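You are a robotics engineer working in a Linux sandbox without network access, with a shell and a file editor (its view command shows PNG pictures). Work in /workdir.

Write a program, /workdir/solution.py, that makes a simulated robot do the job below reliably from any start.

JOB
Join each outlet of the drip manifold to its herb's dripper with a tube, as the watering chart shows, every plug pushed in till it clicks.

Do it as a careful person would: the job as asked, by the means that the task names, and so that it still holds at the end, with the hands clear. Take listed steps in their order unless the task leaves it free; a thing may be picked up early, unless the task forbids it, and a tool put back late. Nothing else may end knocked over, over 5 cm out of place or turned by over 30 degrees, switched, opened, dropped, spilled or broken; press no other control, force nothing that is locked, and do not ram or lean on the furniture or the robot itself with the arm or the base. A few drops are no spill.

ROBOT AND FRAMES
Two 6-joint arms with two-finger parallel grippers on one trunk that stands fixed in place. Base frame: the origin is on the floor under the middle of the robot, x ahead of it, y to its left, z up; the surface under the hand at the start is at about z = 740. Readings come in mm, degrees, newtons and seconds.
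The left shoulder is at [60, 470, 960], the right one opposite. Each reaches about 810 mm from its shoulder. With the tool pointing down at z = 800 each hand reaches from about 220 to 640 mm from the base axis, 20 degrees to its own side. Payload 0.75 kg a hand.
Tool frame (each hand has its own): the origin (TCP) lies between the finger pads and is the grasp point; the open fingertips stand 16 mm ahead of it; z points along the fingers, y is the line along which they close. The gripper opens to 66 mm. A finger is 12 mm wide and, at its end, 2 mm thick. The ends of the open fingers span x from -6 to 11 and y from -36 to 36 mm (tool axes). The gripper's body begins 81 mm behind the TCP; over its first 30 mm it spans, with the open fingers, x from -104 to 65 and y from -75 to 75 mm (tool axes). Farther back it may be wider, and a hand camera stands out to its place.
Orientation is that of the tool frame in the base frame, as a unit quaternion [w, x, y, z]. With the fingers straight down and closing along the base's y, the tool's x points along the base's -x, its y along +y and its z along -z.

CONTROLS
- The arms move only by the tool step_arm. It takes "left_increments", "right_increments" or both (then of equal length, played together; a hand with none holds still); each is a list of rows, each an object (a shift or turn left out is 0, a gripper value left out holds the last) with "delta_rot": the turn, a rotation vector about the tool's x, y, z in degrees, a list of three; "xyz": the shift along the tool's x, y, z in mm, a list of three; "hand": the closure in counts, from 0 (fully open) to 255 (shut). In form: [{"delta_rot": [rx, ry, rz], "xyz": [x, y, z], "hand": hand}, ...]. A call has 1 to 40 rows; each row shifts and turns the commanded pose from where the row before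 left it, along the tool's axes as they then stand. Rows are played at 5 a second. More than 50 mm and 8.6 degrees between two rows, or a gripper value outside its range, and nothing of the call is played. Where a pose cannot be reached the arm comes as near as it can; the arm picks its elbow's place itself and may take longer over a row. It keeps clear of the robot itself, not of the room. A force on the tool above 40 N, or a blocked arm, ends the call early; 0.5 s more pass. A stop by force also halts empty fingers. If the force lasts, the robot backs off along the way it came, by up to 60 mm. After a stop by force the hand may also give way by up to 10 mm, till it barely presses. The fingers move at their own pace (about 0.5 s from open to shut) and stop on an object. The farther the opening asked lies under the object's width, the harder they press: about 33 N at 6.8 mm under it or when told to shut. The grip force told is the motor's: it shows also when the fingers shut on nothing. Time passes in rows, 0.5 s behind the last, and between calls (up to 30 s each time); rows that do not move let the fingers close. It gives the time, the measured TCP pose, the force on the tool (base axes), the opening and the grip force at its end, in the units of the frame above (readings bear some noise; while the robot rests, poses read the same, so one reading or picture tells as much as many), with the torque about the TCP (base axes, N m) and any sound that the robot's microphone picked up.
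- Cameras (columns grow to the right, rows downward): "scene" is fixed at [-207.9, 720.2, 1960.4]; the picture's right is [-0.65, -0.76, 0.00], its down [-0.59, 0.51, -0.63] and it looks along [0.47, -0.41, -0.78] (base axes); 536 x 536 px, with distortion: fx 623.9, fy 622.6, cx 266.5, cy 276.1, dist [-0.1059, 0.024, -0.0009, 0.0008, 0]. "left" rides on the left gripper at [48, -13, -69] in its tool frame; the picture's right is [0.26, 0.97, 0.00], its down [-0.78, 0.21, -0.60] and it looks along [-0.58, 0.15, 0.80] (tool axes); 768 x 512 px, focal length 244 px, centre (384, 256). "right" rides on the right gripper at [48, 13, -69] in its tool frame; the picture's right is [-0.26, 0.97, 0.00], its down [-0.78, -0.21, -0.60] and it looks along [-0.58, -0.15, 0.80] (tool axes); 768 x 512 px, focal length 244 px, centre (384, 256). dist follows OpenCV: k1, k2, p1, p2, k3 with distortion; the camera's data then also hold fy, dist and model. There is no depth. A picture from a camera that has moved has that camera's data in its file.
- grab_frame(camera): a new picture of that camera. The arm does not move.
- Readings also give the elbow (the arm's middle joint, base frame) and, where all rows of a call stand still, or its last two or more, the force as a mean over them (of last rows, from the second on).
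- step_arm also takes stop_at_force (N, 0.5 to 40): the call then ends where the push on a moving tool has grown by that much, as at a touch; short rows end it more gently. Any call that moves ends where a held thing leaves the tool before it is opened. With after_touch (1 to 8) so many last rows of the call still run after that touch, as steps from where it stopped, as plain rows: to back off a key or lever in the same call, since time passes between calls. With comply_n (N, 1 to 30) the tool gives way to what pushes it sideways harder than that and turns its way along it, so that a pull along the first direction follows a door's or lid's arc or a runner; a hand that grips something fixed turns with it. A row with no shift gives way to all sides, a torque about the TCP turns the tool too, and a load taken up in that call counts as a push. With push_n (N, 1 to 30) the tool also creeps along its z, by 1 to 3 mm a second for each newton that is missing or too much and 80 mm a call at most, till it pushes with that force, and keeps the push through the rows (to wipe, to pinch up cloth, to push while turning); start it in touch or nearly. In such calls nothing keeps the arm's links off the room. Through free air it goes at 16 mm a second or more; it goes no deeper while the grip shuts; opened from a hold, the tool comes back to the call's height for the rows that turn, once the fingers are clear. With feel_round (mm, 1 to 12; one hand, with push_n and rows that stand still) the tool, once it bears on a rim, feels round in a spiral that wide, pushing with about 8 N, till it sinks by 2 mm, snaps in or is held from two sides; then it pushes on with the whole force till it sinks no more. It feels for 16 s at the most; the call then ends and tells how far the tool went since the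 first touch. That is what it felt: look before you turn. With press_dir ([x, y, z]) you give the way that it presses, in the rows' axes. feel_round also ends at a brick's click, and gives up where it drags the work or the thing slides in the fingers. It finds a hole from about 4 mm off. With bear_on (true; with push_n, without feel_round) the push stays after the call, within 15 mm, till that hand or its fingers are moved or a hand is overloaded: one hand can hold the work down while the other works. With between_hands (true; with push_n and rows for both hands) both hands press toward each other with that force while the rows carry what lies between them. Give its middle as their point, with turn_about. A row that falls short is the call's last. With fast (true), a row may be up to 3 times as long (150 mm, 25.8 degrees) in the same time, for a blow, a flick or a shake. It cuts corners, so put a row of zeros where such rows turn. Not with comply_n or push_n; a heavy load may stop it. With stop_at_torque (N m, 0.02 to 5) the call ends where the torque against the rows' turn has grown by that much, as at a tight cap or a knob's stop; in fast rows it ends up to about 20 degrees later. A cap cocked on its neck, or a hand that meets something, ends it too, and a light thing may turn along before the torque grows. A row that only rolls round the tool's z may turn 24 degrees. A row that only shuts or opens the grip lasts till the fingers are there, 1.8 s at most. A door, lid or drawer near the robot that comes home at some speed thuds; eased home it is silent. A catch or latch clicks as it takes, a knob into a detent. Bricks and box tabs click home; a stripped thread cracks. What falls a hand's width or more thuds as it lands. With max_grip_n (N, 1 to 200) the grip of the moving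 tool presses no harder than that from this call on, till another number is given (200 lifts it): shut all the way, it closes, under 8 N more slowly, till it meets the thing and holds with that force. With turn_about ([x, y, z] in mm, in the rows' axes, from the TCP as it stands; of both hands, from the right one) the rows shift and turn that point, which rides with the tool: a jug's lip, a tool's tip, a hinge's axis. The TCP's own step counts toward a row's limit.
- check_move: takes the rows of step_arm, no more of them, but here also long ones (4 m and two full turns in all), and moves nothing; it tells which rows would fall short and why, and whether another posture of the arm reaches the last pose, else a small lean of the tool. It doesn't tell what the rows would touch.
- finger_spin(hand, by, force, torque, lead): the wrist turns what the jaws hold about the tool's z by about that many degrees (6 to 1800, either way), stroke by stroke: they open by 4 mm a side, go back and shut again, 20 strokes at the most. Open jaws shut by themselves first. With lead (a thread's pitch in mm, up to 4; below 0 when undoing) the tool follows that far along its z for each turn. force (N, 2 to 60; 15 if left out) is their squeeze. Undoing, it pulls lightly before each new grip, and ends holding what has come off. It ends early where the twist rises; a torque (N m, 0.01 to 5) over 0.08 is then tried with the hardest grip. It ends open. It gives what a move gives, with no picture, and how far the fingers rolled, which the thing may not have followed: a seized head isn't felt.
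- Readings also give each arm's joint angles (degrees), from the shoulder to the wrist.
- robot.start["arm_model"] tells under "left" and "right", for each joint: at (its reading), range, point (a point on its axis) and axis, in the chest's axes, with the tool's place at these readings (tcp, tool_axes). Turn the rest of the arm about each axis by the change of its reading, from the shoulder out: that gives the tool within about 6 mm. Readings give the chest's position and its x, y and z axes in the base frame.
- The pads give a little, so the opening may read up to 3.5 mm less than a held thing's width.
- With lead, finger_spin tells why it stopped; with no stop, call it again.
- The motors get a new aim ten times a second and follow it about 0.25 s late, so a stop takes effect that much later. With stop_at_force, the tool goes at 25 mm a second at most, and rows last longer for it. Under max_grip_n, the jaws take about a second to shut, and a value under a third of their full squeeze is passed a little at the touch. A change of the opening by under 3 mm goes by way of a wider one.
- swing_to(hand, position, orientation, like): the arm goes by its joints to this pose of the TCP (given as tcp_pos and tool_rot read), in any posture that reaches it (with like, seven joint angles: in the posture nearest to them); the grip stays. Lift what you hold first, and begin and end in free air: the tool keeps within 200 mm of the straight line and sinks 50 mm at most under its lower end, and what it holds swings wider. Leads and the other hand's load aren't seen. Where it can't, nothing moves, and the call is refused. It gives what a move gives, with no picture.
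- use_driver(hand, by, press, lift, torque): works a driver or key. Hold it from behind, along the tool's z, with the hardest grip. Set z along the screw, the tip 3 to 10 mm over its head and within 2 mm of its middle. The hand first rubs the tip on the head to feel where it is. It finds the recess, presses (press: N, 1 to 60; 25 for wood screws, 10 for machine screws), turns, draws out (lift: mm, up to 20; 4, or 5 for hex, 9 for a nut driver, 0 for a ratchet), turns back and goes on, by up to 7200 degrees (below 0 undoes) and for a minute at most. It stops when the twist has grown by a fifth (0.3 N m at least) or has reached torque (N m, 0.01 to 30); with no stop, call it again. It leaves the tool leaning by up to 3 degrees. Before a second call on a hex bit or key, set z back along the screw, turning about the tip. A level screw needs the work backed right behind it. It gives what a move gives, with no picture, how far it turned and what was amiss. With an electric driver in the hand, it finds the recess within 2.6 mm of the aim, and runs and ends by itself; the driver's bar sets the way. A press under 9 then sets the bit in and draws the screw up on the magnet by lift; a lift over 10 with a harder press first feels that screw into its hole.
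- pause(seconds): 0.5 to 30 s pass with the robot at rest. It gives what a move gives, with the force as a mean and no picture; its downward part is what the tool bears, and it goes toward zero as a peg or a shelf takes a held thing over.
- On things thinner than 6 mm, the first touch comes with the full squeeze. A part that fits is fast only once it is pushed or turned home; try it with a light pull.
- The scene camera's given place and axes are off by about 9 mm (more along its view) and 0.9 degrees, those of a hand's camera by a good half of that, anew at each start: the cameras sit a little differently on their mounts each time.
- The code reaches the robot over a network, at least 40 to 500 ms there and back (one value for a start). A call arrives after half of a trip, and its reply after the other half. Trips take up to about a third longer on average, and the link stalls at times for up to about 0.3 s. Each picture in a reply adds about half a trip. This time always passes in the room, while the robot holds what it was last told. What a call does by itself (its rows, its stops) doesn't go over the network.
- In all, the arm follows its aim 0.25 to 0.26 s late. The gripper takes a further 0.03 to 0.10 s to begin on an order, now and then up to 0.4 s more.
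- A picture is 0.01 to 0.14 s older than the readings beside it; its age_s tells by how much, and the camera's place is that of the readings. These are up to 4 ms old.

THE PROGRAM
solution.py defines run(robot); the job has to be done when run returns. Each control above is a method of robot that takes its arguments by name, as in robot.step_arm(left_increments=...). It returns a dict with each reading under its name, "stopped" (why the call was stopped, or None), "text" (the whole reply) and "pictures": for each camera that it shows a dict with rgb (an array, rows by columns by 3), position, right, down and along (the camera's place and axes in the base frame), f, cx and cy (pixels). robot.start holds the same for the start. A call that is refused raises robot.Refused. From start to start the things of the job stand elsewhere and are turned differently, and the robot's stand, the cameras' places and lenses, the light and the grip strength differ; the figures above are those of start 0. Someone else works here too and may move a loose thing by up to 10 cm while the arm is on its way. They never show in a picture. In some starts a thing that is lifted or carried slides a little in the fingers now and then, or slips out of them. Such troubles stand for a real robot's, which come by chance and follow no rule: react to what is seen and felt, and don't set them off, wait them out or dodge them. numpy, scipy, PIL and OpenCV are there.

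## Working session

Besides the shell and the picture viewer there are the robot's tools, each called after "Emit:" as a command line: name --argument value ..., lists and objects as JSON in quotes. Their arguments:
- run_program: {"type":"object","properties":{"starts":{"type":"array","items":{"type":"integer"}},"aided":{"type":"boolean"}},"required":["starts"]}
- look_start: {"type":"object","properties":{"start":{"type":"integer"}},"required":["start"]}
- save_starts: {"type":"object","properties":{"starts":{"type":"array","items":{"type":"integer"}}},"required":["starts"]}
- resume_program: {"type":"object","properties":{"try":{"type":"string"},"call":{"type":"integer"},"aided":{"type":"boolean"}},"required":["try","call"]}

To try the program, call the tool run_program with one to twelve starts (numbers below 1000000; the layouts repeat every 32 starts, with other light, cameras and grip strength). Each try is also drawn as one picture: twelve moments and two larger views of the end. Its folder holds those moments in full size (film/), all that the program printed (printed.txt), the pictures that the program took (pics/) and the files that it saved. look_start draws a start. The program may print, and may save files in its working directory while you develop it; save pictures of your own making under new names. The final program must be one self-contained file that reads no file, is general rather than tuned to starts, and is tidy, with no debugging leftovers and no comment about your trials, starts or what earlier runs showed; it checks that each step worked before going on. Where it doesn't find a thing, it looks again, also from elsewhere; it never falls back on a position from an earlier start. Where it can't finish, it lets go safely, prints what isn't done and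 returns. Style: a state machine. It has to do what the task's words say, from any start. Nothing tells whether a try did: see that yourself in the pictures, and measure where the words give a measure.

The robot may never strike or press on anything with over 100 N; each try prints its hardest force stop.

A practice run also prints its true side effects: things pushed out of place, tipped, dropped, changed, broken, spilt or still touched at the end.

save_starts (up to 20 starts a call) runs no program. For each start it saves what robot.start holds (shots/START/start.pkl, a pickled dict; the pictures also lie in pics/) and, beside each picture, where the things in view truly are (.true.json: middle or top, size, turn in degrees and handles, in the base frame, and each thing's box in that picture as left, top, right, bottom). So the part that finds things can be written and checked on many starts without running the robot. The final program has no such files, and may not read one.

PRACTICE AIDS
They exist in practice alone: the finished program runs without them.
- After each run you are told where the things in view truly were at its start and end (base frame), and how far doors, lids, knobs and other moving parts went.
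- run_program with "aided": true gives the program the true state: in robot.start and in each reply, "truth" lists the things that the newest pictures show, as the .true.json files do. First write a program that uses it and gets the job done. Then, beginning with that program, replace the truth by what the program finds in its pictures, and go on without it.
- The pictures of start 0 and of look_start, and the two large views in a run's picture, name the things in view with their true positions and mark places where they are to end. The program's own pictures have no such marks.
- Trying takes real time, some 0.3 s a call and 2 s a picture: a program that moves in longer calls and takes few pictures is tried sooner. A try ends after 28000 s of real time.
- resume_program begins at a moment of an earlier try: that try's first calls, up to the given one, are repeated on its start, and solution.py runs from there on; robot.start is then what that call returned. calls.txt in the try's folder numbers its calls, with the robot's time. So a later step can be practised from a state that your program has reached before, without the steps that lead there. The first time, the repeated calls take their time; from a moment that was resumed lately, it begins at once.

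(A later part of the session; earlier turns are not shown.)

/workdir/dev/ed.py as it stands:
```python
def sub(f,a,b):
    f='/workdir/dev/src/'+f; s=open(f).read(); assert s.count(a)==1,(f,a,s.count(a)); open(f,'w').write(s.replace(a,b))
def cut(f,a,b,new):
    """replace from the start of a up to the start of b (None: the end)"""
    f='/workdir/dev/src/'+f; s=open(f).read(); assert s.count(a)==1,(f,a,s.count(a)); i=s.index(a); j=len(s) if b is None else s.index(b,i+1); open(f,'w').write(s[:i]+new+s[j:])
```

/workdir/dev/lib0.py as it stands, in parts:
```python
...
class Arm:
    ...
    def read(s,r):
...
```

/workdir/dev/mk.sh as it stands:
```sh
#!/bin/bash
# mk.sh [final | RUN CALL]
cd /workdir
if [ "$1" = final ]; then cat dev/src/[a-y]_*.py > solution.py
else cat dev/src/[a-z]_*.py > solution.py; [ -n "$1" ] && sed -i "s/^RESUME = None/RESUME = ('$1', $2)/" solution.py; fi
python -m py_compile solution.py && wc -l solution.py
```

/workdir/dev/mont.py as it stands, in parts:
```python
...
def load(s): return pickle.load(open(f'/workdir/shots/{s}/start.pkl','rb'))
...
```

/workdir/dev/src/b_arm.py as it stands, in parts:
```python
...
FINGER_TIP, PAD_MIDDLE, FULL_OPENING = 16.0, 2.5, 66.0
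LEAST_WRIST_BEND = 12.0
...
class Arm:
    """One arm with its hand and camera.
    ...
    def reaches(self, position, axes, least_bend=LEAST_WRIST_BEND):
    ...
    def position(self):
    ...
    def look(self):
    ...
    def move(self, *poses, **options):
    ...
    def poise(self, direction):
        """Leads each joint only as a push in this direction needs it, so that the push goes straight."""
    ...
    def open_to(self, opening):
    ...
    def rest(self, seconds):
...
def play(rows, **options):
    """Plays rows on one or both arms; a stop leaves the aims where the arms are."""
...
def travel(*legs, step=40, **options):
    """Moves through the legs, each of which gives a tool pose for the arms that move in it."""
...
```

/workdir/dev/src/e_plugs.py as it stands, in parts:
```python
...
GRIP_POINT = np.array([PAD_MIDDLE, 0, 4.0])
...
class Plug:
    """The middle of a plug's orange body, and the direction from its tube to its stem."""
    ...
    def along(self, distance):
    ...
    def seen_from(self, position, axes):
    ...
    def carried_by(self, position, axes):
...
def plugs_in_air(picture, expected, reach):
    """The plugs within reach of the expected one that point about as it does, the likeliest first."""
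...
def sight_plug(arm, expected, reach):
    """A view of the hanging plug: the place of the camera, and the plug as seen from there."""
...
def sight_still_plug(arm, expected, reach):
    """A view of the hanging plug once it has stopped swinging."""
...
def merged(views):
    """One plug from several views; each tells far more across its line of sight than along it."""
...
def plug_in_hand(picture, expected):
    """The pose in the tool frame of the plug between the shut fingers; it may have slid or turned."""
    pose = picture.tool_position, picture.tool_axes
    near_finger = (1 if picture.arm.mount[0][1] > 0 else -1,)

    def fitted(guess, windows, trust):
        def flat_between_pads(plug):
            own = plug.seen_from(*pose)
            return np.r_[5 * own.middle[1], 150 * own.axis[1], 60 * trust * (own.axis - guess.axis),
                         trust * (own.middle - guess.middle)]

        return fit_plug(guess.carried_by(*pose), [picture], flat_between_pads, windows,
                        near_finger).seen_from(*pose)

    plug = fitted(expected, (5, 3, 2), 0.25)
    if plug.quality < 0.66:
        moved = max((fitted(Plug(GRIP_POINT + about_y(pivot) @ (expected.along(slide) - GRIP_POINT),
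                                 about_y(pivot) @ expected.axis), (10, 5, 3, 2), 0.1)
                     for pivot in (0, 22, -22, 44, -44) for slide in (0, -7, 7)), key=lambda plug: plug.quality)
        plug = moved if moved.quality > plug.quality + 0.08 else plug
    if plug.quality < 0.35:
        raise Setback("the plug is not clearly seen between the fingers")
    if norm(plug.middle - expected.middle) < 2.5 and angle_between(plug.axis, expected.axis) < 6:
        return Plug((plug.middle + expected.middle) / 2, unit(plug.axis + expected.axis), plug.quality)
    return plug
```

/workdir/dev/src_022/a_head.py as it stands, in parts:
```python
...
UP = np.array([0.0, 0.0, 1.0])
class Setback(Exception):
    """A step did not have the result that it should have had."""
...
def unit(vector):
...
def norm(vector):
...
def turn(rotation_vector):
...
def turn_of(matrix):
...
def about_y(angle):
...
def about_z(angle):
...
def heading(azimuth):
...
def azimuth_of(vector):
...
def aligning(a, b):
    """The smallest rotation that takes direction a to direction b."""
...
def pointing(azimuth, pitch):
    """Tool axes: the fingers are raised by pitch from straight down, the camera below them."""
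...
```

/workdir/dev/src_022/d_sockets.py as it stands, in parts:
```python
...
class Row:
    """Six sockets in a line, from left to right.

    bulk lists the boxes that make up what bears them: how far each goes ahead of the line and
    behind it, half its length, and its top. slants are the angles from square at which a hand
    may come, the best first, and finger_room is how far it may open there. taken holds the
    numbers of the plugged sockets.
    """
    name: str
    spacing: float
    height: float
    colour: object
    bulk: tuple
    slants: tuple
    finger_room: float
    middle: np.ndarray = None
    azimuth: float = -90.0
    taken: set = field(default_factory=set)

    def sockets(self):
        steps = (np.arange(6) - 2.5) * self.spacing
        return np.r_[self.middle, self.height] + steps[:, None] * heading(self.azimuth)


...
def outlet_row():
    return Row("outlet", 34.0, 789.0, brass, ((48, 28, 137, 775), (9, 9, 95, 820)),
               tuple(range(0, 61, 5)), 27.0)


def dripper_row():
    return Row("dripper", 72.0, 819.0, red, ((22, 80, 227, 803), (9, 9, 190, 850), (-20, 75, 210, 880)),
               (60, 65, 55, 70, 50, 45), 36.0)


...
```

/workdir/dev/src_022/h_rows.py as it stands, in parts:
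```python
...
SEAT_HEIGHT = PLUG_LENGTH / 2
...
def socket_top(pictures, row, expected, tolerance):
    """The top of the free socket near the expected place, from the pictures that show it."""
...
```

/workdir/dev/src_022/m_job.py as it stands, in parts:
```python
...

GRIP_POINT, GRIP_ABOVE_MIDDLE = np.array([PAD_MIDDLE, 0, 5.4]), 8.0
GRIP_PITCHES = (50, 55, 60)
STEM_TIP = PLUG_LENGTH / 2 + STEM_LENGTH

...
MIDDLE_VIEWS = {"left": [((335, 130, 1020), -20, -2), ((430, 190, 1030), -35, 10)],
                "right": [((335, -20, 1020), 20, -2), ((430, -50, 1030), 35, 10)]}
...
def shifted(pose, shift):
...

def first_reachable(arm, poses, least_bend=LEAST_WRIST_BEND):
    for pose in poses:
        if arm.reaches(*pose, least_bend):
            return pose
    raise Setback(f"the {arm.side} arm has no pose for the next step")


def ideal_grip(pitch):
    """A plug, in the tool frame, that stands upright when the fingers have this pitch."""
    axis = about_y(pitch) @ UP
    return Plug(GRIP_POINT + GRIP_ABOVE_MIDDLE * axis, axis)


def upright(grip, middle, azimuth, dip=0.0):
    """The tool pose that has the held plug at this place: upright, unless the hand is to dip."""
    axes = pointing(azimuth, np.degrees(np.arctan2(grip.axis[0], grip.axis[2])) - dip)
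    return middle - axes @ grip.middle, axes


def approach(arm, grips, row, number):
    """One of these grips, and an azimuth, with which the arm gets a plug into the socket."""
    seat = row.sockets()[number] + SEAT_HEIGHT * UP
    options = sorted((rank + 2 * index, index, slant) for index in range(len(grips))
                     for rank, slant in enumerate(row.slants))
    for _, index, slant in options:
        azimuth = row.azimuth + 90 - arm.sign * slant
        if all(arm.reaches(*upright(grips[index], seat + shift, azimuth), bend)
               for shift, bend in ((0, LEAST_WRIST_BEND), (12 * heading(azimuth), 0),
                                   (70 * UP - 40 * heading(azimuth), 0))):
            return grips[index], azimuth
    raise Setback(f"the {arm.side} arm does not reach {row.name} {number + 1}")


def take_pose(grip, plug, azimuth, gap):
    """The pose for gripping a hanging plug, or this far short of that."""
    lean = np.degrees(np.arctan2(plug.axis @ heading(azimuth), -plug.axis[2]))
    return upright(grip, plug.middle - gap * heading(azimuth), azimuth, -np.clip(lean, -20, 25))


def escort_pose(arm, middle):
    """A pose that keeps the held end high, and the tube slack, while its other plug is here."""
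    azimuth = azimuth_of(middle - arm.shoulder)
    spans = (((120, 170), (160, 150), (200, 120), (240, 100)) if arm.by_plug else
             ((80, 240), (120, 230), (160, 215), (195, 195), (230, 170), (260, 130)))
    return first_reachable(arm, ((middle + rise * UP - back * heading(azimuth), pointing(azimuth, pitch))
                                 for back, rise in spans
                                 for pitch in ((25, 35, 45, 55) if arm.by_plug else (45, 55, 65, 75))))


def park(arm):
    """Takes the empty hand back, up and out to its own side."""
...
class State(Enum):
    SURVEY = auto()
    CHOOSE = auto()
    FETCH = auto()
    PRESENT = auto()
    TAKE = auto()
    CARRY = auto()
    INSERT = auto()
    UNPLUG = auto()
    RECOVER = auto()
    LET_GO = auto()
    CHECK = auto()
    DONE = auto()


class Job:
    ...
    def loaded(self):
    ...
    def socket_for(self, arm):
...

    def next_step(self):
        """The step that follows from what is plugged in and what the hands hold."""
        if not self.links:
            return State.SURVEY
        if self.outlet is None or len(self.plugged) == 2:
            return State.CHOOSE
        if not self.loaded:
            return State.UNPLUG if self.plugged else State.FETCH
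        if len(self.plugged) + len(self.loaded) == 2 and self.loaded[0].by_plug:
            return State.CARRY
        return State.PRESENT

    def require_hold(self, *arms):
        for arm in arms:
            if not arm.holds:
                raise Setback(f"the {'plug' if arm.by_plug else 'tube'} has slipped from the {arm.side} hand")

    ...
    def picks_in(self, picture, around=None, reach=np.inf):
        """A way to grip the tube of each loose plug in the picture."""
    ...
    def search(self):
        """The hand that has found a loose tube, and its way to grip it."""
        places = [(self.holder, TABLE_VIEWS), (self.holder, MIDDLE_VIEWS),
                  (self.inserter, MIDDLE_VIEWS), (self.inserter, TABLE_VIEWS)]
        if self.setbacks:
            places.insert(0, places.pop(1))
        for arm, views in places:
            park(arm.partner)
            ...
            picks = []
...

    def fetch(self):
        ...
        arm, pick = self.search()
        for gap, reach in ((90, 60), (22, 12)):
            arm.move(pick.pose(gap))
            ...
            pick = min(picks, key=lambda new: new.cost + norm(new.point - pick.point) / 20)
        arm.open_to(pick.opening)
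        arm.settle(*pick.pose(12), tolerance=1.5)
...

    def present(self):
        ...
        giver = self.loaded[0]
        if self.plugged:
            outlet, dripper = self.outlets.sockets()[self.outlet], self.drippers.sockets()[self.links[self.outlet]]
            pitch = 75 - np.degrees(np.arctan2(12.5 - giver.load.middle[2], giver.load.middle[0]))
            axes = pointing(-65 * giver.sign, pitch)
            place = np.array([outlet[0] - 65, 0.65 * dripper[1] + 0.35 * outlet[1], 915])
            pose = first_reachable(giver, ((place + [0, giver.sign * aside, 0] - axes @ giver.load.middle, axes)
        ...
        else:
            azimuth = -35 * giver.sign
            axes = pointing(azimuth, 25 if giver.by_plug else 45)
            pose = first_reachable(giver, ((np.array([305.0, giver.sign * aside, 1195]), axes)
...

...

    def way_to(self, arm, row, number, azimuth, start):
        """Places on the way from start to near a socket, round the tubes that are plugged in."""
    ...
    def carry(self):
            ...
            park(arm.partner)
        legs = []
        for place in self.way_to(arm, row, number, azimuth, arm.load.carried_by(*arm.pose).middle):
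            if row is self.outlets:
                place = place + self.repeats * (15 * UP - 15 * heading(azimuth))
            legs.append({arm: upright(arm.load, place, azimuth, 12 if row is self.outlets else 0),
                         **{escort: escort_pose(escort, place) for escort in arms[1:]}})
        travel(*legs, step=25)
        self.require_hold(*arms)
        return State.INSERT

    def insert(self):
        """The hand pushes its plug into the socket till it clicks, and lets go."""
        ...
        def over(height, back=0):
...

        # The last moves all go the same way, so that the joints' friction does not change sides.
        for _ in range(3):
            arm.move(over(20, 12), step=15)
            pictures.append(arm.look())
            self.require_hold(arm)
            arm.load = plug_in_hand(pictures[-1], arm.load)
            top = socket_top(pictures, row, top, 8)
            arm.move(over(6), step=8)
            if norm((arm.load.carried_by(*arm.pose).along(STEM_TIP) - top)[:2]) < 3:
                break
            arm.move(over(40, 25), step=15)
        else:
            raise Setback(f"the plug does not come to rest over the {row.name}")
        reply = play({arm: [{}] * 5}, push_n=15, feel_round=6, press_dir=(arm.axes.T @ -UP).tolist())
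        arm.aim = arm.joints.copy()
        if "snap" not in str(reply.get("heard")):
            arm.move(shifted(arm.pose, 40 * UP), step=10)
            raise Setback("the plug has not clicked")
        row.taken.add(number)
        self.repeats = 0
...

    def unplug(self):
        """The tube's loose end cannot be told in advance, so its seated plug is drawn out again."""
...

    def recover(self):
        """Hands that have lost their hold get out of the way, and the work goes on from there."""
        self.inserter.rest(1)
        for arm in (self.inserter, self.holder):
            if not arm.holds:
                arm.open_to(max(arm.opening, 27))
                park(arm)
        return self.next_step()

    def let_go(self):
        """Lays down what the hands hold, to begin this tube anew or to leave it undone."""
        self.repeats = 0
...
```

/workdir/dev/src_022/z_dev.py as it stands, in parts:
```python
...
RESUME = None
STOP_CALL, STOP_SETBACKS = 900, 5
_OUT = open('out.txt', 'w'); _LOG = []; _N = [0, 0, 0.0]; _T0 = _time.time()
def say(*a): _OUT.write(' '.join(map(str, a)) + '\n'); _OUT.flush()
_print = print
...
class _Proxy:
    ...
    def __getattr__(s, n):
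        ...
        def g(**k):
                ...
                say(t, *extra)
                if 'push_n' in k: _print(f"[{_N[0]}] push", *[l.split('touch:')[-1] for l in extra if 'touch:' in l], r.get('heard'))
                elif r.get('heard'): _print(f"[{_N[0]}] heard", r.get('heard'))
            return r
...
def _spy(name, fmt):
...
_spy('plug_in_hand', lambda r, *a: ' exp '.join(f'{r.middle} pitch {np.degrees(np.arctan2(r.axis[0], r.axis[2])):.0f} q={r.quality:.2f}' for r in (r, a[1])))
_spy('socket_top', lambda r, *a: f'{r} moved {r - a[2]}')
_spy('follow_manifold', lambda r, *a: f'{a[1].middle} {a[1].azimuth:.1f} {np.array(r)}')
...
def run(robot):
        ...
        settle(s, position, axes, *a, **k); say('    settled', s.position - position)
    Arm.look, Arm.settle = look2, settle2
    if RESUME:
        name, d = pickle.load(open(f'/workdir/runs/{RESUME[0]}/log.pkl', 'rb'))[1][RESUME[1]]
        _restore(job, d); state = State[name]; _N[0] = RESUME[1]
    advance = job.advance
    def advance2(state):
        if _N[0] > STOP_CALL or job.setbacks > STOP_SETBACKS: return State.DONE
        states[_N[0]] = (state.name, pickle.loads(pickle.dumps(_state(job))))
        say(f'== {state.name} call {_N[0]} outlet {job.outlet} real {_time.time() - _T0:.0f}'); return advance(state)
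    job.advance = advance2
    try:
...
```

View /workdir/dev/m.png

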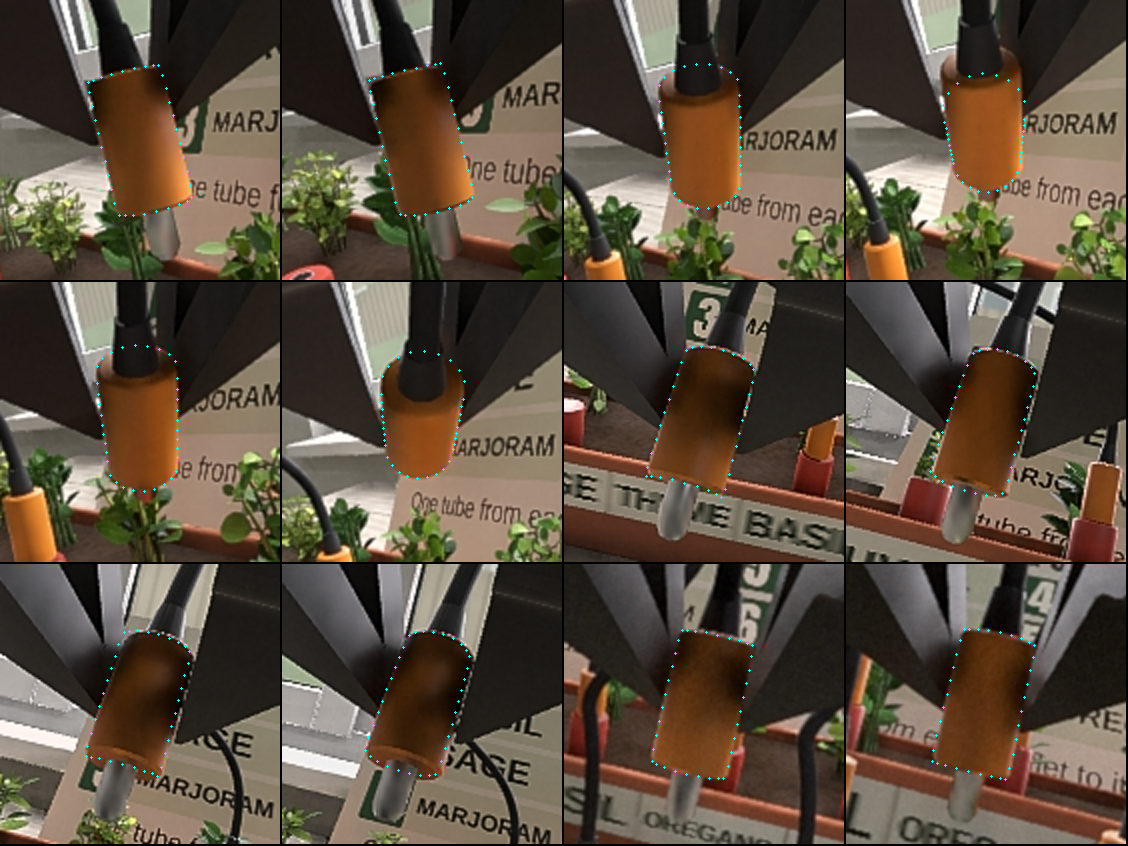

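```bash
cd /workdir/dev; cat > e.py <<'E'
exec(open('ed.py').read())
sub('e_plugs.py','if plug.quality < 0.66:','if min(plug.quality, expected.quality) < 0.45:')
sub('e_plugs.py','plug = moved if moved.quality > plug.quality + 0.08 else plug','plug = moved if moved.quality > plug.quality + 0.05 else plug')
f='m_job.py'
sub(f,'''GRIP_POINT, GRIP_ABOVE_MIDDLE = np.array([PAD_MIDDLE, 0, 5.4]), 8.0
GRIP_PITCHES = (50, 55, 60)
''','''GRIP_ABOVE_MIDDLE, GRIP_PITCHES = 4.5, (50, 55, 60)
EASY_SLANT, MOST_LEAN = 25, 50
''')
cut(f,'def first_reachable','def escort_pose','''def first_reachable(arm, poses, least_bend=LEAST_WRIST_BEND):
    for pose in poses:
        if arm.reaches(*pose, least_bend):
            return pose
    raise Setback(f"the {arm.side} arm has no pose for the next step")


def ideal_grips():
    """Plugs in the tool frame, as the hand would like to hold them."""
    axes = [about_y(pitch) @ UP for pitch in GRIP_PITCHES]
    return [Plug(GRIP_POINT + GRIP_ABOVE_MIDDLE * axis, axis) for axis in axes]


def upright(grip, middle, azimuth, pitch=None):
    """The tool pose that has the held plug at this place: upright, unless a pitch is given."""
    axes = pointing(azimuth, grip.pitch if pitch is None else pitch)
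    return middle - axes @ grip.middle, axes


def approaches(arm, grips, row, number, most_slant=90):
    """Those grips and azimuths with which the arm gets a plug into the socket, the best first."""
    seat = row.sockets()[number] + SEAT_HEIGHT * UP
    options = sorted((rank + 2 * index, index, slant) for index in range(len(grips))
                     for rank, slant in enumerate(row.slants) if slant <= most_slant)
    for _, index, slant in options:
        grip, azimuth = grips[index], row.azimuth + 90 - arm.sign * slant
        if row.pitches[0] < grip.pitch < row.pitches[1] and all(
                arm.reaches(*upright(grip, seat + shift, azimuth), bend)
                for shift, bend in ((0, LEAST_WRIST_BEND), (12 * heading(azimuth), 0),
                                    (70 * UP - 40 * heading(azimuth), 0))):
            yield grip, azimuth


def approach(arm, grips, row, number):
    for option in approaches(arm, grips, row, number):
        return option
    raise Setback(f"the {arm.side} arm does not reach {row.name} {number + 1}")


def take_pose(arm, grip, plug, azimuth, gap):
    """The pose for gripping a hanging plug as it leans, or this far short of that."""
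    lean = turn_of(aligning(-UP, plug.axis))
    lean *= min(1, MOST_LEAN / max(norm(lean), 1))

    def pose(tilt, side, short):
        axes = tilt @ pointing(side, grip.pitch)
        return plug.middle - short * tilt @ heading(side) - axes @ grip.middle, axes

    for share, side in product((1, 0.75, 0.5, 0), azimuth + arm.sign * np.array([0, 15, -15, 30])):
        if all(arm.reaches(*pose(turn(share * lean), side, short), 0) for short in (0, 25, gap)):
            return pose(turn(share * lean), side, gap)
    raise Setback(f"the {arm.side} arm does not reach the hanging plug")


''')
sub('d_sockets.py','''    slants: tuple
''','''    slants: tuple
    pitches: tuple
''')
sub('d_sockets.py','''may come, the best first, and finger_room is how far it may open there. taken holds the
    numbers of the plugged sockets.''','''may come, the best first; pitches bound its pitch, and finger_room is how far it may open
    there. taken holds the numbers of the plugged sockets.''')
sub('d_sockets.py','tuple(range(0, 61, 5)), 27.0)','tuple(range(0, 61, 5)), (25, 78), 27.0)')
sub('d_sockets.py','(60, 65, 55, 70, 50, 45), 36.0)','(60, 65, 55, 70, 50, 45), (30, 63), 36.0)')
sub(f,'''    UNPLUG = auto()
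''','')
sub(f,'''    PRESENT = auto()
''','''    PRESENT = auto()
    SWAP = auto()
''')
cut(f,'    def next_step(self):','    def require_hold','''    def next_step(self):
        """The step that follows from what is plugged in and what the hands hold."""
        if not self.links:
            return State.SURVEY
        if self.outlet is None or len(self.plugged) == 2:
            return State.CHOOSE
        if not self.loaded:
            return State.FETCH
        if len(self.loaded) == 1:
            return State.CARRY if self.plugged and self.loaded[0].by_plug else State.PRESENT
        does_both = any(approaches(self.inserter, ideal_grips(), self.outlets, self.outlet, EASY_SLANT))
        return State.CARRY if self.inserter.by_plug and (self.holder.by_plug or does_both) else State.SWAP

''')
sub(f,'''        if self.setbacks:
            places.insert(0, places.pop(1))
''','''        if self.plugged:
            places = [(self.right, MIDDLE_VIEWS), (self.left, MIDDLE_VIEWS)]
        elif self.setbacks:
            places.insert(0, places.pop(1))
''')
cut(f,'        for gap, reach in ((90, 60), (22, 12)):','        arm.open_to(pick.opening)','''        for gap, reach in ((90, 60), (25, 12)):
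            arm.move(pick.pose(gap))
            picks = self.picks_in(arm.look(), pick.plug.middle, reach)
            if not picks and gap == 90:
                raise Setback("the tube is not where it was")
            pick = min(picks, default=pick, key=lambda new: new.cost + norm(new.point - pick.point) / 20)
''')
cut(f,'            azimuth = -35 * giver.sign\n','    def way_to','''            pose = high_pose(giver)
            self.hanging = Plug(pose[0] + 60 * heading(-35 * giver.sign) - 220 * UP, -UP)
            giver.move(pose, step=30)
        self.require_hold(giver)
        return State.TAKE

    def swap(self):
        """The hand with the plug goes up and the other lets the tube go, so that its plug hangs."""
        upper, lower = sorted(self.loaded, key=lambda arm: arm.by_plug, reverse=True)
        travel(*({arm: (np.array([x, y * arm.sign, z]), pointing(-45 * arm.sign, 40))
                  for arm, (x, y, z) in zip((upper, lower), places)}
                 for places in (((330, 70, 1050), (305, 120, 1130)), ((305, 40, 1170), (330, 110, 1030)))), step=25)
        self.require_hold(upper)
        lower.open_to(50)
        park(lower)
        return State.PRESENT

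    def take(self):
        """The free hand grips the hanging plug, which it has seen from two sides."""
        giver = self.loaded[0]
        arm, plug = giver.partner, self.hanging
        grip, _ = next(approaches(arm, ideal_grips(), *self.socket_for(arm)), (ideal_grips()[0], None))
        azimuth = -75 * arm.sign

        def side_pose(gap):
            return first_reachable(arm, (upright(grip, plug.middle - gap * heading(side), side)
                                         for side in azimuth - arm.sign * np.array([25, 18, -25])), 0)

        arm.open_to(FULL_OPENING)
        for shift in ((0, 0, 35), (-45, 0, 65), (20, 0, 85), (-30, 0, 0)):
            arm.move(shifted(side_pose(130), shift))
            self.require_hold(giver)
            found = [seen for seen in plugs_in_air(arm.look(), plug, 60 if self.plugged else 130)
                     if seen.middle[2] > 865]
            if found:
                plug = found[0]
                break
        else:
            raise Setback("no hanging plug is found")
        arm.move(side_pose(55), step=25)
        views = [sight_still_plug(arm, Plug(plug.middle, unit(2 * plug.axis - UP)), 50)]
        for gap in (25, 0, 0, 0, 0):
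            arm.move(take_pose(arm, grip, merged(views), azimuth, gap), step=15)
            views = [views[0], sight_plug(arm, merged(views), 30)]
            plug = merged(views)
            if gap:
                arm.open_to(44)
            elif norm((plug.seen_from(*arm.pose).middle - grip.middle) * [1, 0.5, 1]) < 3:
                break
        else:
            raise Setback("the plug does not come between the fingers")
        expected = plug.seen_from(*arm.pose)
        arm.open_to(0)
        expected = Plug(expected.middle * [1, 0, 1], unit(expected.axis * [1, 0, 1]))
        arm.load, arm.by_plug = plug_in_hand(arm.look(), expected), True
        if not arm.holds:
            raise Setback("the fingers have not shut on the plug")
        if self.plugged:
            giver.open_to(36)
            park(giver)
        self.repeats = 0
        return self.next_step()

''')
sub(f,'''def escort_pose(arm, middle):''','''def high_pose(arm):
    """A pose from which the far plug of the held tube hangs free, in reach of the other hand."""
    height, pitch = (1170, 15) if arm.by_plug else (1195, 45)
    return first_reachable(arm, ((np.array([305.0, arm.sign * aside, height]), pointing(-35 * arm.sign, pitch))
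                                 for aside in range(0, 200, 15)))


def escort_pose(arm, middle):''')
cut(f,'        legs = []\n','        travel(*legs, step=25)','''        legs = []
        if len(arms) == 2 and arms[1].position[2] < arm.position[2]:
            legs.append({arms[1]: shifted(arms[1].pose, [0, 70 * arms[1].sign, 30])})
        pitch = 38 - 9 * self.repeats if row is self.outlets else None
        for place in self.way_to(arm, row, number, azimuth, arm.load.carried_by(*arm.pose).middle):
            if row is self.outlets:
                place = place - 15 * self.repeats * heading(azimuth)
            legs.append({arm: upright(arm.load, place, azimuth, pitch),
                         **{escort: escort_pose(escort, place) for escort in arms[1:]}})
''')
cut(f,'        # The last moves all go','        reply = play({arm: [{}] * 5}','''        arm.move(over(20, 12), step=15)
        pictures.append(arm.look())
        self.require_hold(arm)
        arm.load = plug_in_hand(pictures[-1], arm.load)
        top = socket_top(pictures, row, top, 8)
        for tolerance in (1.5, 2, 3):
            arm.move(over(14), over(5), step=6)
            arm.poise(-UP)
            if norm((arm.load.carried_by(*arm.pose).along(STEM_TIP) - top)[:2]) < tolerance:
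                break
            arm.move(over(20, 12), step=15)
        else:
            raise Setback(f"the plug does not come to rest over the {row.name}")
''')
sub(f,'''            arm.move(shifted(arm.pose, 40 * UP), step=10)
''','''            arm.move(shifted(arm.pose, 40 * UP), step=10)
            arm.load.quality = 0
''')
cut(f,'    def unplug(self):','    def recover','')
sub(f,'''        self.inserter.rest(1)
        for arm in (self.inserter, self.holder):
            if not arm.holds:
''','''        self.inserter.rest(1)
        for arm in (self.inserter, self.holder):
            if len(self.loaded) == 2 and arm is self.inserter and arm.by_plug and not self.grips_well(arm):
                arm.move(shifted(arm.pose, 50 * UP), step=15)
                travel({arm: upright(arm.load, np.array([350, 35 * arm.sign, 1000]), -75 * arm.sign, 50),
                        self.holder: high_pose(self.holder)}, step=25)
                arm.open_to(44)
            if not arm.holds:
''')
sub(f,'''    def next_step(self):''','''    def grips_well(self, arm):
        """Whether the plug sits so in the hand that it can be pushed all the way into its socket."""
        above_middle = (arm.load.middle - GRIP_POINT) @ arm.load.axis
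        return above_middle > -2 and any(approaches(arm, [arm.load], *self.socket_for(arm)))

    def next_step(self):''')
# dev wrapper
sub('z_dev.py','''    Arm.look, Arm.settle = look2, settle2
''','''    Arm.look, Arm.settle = look2, settle2
    real_play = play
    def play2(rows, **k):
        a = next(iter(rows))
        if 'push_n' not in k: return real_play(rows, **k)
        tip = lambda: a.load.carried_by(*a.pose).along(STEM_TIP) - _TOP[0]
        t0 = tip(); r = real_play(rows, **k); t1 = tip(); h = about_z(azimuth_of(a.axes[:, 2]))
        say('    PUSH', a.side[0], 'd' if _TOP[0][2] > 805 else 'o', 'snap' if 'snap' in str(r.get('heard')) else '----', 'before', t0 @ h, 'after', t1 @ h, a.load.middle, round(a.load.pitch), 'az', round(azimuth_of(a.axes[:, 2]))); return r
    globals()['play'] = play2
''')
sub('z_dev.py',"_spy('socket_top', lambda r, *a: f'{r} moved {r - a[2]}')","_TOP = []\n_spy('socket_top', lambda r, *a: _TOP.insert(0, r) or f'{r} moved {r - a[2]}')")
sub('z_dev.py','''                if 'push_n' in k: _print(f"[{_N[0]}] push", *[l.split('touch:')[-1] for l in extra if 'touch:' in l], r.get('heard'))
                elif r.get('heard'): _print''','''                if r.get('heard') and not ('push_n' in k and r['heard'] in ('snap', ['snap'])): _print''')
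sub('z_dev.py','STOP_CALL, STOP_SETBACKS = 900, 5','STOP_CALL, STOP_SETBACKS = 700, 4')
E
python e.py; ./mk.sh; sed -n '/def carry/,/def let_go/p' src/m_job.py
```

```text
1785 solution.py
    def carry(self):
        """The plug is brought near its socket; a hand that holds the other end comes along."""
        arms = self.loaded
        arm = arms[0]
        row, number = self.socket_for(arm)
        _, azimuth = approach(arm, [arm.load], row, number)
        if len(arms) == 1:
            park(arm.partner)
        legs = []
        if len(arms) == 2 and arms[1].position[2] < arm.position[2]:
            legs.append({arms[1]: shifted(arms[1].pose, [0, 70 * arms[1].sign, 30])})
        pitch = 38 - 9 * self.repeats if row is self.outlets else None
        for place in self.way_to(arm, row, number, azimuth, arm.load.carried_by(*arm.pose).middle):
            if row is self.outlets:
                place = place - 15 * self.repeats * heading(azimuth)
            legs.append({arm: upright(arm.load, place, azimuth, pitch),
                         **{escort: escort_pose(escort, place) for escort in arms[1:]}})
        travel(*legs, step=25)
        self.require_hold(*arms)
        return State.INSERT

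    def insert(self):
        """The hand pushes its plug into the socket till it clicks, and lets go."""
        arm = self.loaded[0]
        row, number = self.socket_for(arm)
        pictures = [arm.look()]
        arm.load = plug_in_hand(pictures[0], arm.load)
        if row is self.outlets:
            before = row.sockets()[number]
            follow_manifold(pictures[0], row)
            if norm(row.sockets()[number] - before) > 20:
                return State.CARRY
        _, azimuth = approach(arm, [arm.load], row, number)
        top = socket_top(pictures, row, row.sockets()[number], 10)

        def over(height, back=0):
            return upright(arm.load, top + (STEM_TIP + height) * UP - back * heading(azimuth), azimuth)

        arm.move(over(20, 12), step=15)
        pictures.append(arm.look())
        self.require_hold(arm)
        arm.load = plug_in_hand(pictures[-1], arm.load)
        top = socket_top(pictures, row, top, 8)
        for tolerance in (1.5, 2, 3):
            arm.move(over(14), over(5), step=6)
            arm.poise(-UP)
            if norm((arm.load.carried_by(*arm.pose).along(STEM_TIP) - top)[:2]) < tolerance:
                break
            arm.move(over(20, 12), step=15)
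        else:
            raise Setback(f"the plug does not come to rest over the {row.name}")
        reply = play({arm: [{}] * 5}, push_n=15, feel_round=6, press_dir=(arm.axes.T @ -UP).tolist())
        arm.aim = arm.joints.copy()
        if "snap" not in str(reply.get("heard")):
            arm.move(shifted(arm.pose, 40 * UP), step=10)
            arm.load.quality = 0
            raise Setback("the plug has not clicked")
        row.taken.add(number)
        self.repeats = 0
        arm.open_to(row.finger_room)
        arm.move(shifted(arm.pose, 12 * UP - 40 * heading(azimuth)), step=10)
        arm.move(shifted(arm.pose, 40 * UP - 60 * heading(azimuth)))
        return self.next_step()

    def recover(self):
        """Hands that have lost their hold get out of the way, and the work goes on from there."""
        self.inserter.rest(1)
        for arm in (self.inserter, self.holder):
            if len(self.loaded) == 2 and arm is self.inserter and arm.by_plug and not self.grips_well(arm):
                arm.move(shifted(arm.pose, 50 * UP), step=15)
                travel({arm: upright(arm.load, np.array([350, 35 * arm.sign, 1000]), -75 * arm.sign, 50),
                        self.holder: high_pose(self.holder)}, step=25)
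                arm.open_to(44)
            if not arm.holds:
                arm.open_to(max(arm.opening, 27))
                park(arm)
        return self.next_step()

    def let_go(self):
```

```bash
cd /workdir/dev; cat > e.py <<'E'
exec(open('ed.py').read())
f='m_job.py'
cut(f,'    def recover(self):','    def let_go','''    def recover(self):
        """Hands that have lost their hold get out of the way, and the work goes on from there."""
        self.inserter.rest(1)
        for arm in (self.inserter, self.holder):
            if not arm.holds:
                arm.open_to(max(arm.opening, 27))
                park(arm)
        state = self.next_step()
        if state is State.CARRY and not self.grips_well(self.loaded[0]):
            return State.LET_GO if self.plugged else State.REGRIP
        return state

    def regrip(self):
        """A plug that has turned or slid too far in the fingers is let hang, to be taken anew."""
        arm, escort = self.loaded
        azimuth, front = -60 * arm.sign, np.array([340, 35 * arm.sign, 1000])
        way = self.way_to(arm, *self.socket_for(arm), azimuth, front)
        way = way[-2::-1] if arm.position[0] > way[0][0] + 30 else []
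        travel(*({arm: upright(arm.load, place, azimuth, 50), escort: escort_pose(escort, place)} for place in way),
               {arm: upright(arm.load, front, azimuth, 50), escort: high_pose(escort)}, step=25)
        arm.open_to(44)
        park(arm)
        return State.PRESENT

''')
sub(f,'''    LET_GO = auto()
''','''    REGRIP = auto()
    LET_GO = auto()
''')
sub(f,'''        _, azimuth = approach(arm, [arm.load], row, number)
        if len(arms) == 1:''','''        azimuth = self.azimuth_for(arm)
        if len(arms) == 1:''')
sub(f,'''        _, azimuth = approach(arm, [arm.load], row, number)
        top =''','''        azimuth = self.azimuth_for(arm)
        top =''')
cut(f,'def approach(arm','def take_pose','')
cut(f,'    def grips_well','    def next_step','''    def grips_well(self, arm):
        """Whether the plug sits so in the hand that it can be pushed all the way into its socket."""
        above_middle = (arm.load.middle - GRIP_POINT) @ arm.load.axis
        return above_middle > -2 and any(approaches(arm, [arm.load], *self.socket_for(arm)))

    def azimuth_for(self, arm):
        if not self.grips_well(arm):
            raise Setback(f"the plug does not get to its socket as it sits in the {arm.side} hand")
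        return next(approaches(arm, [arm.load], *self.socket_for(arm)))[1]

''')
E
python e.py; ./mk.sh
```

```text
1795 solution.py
```

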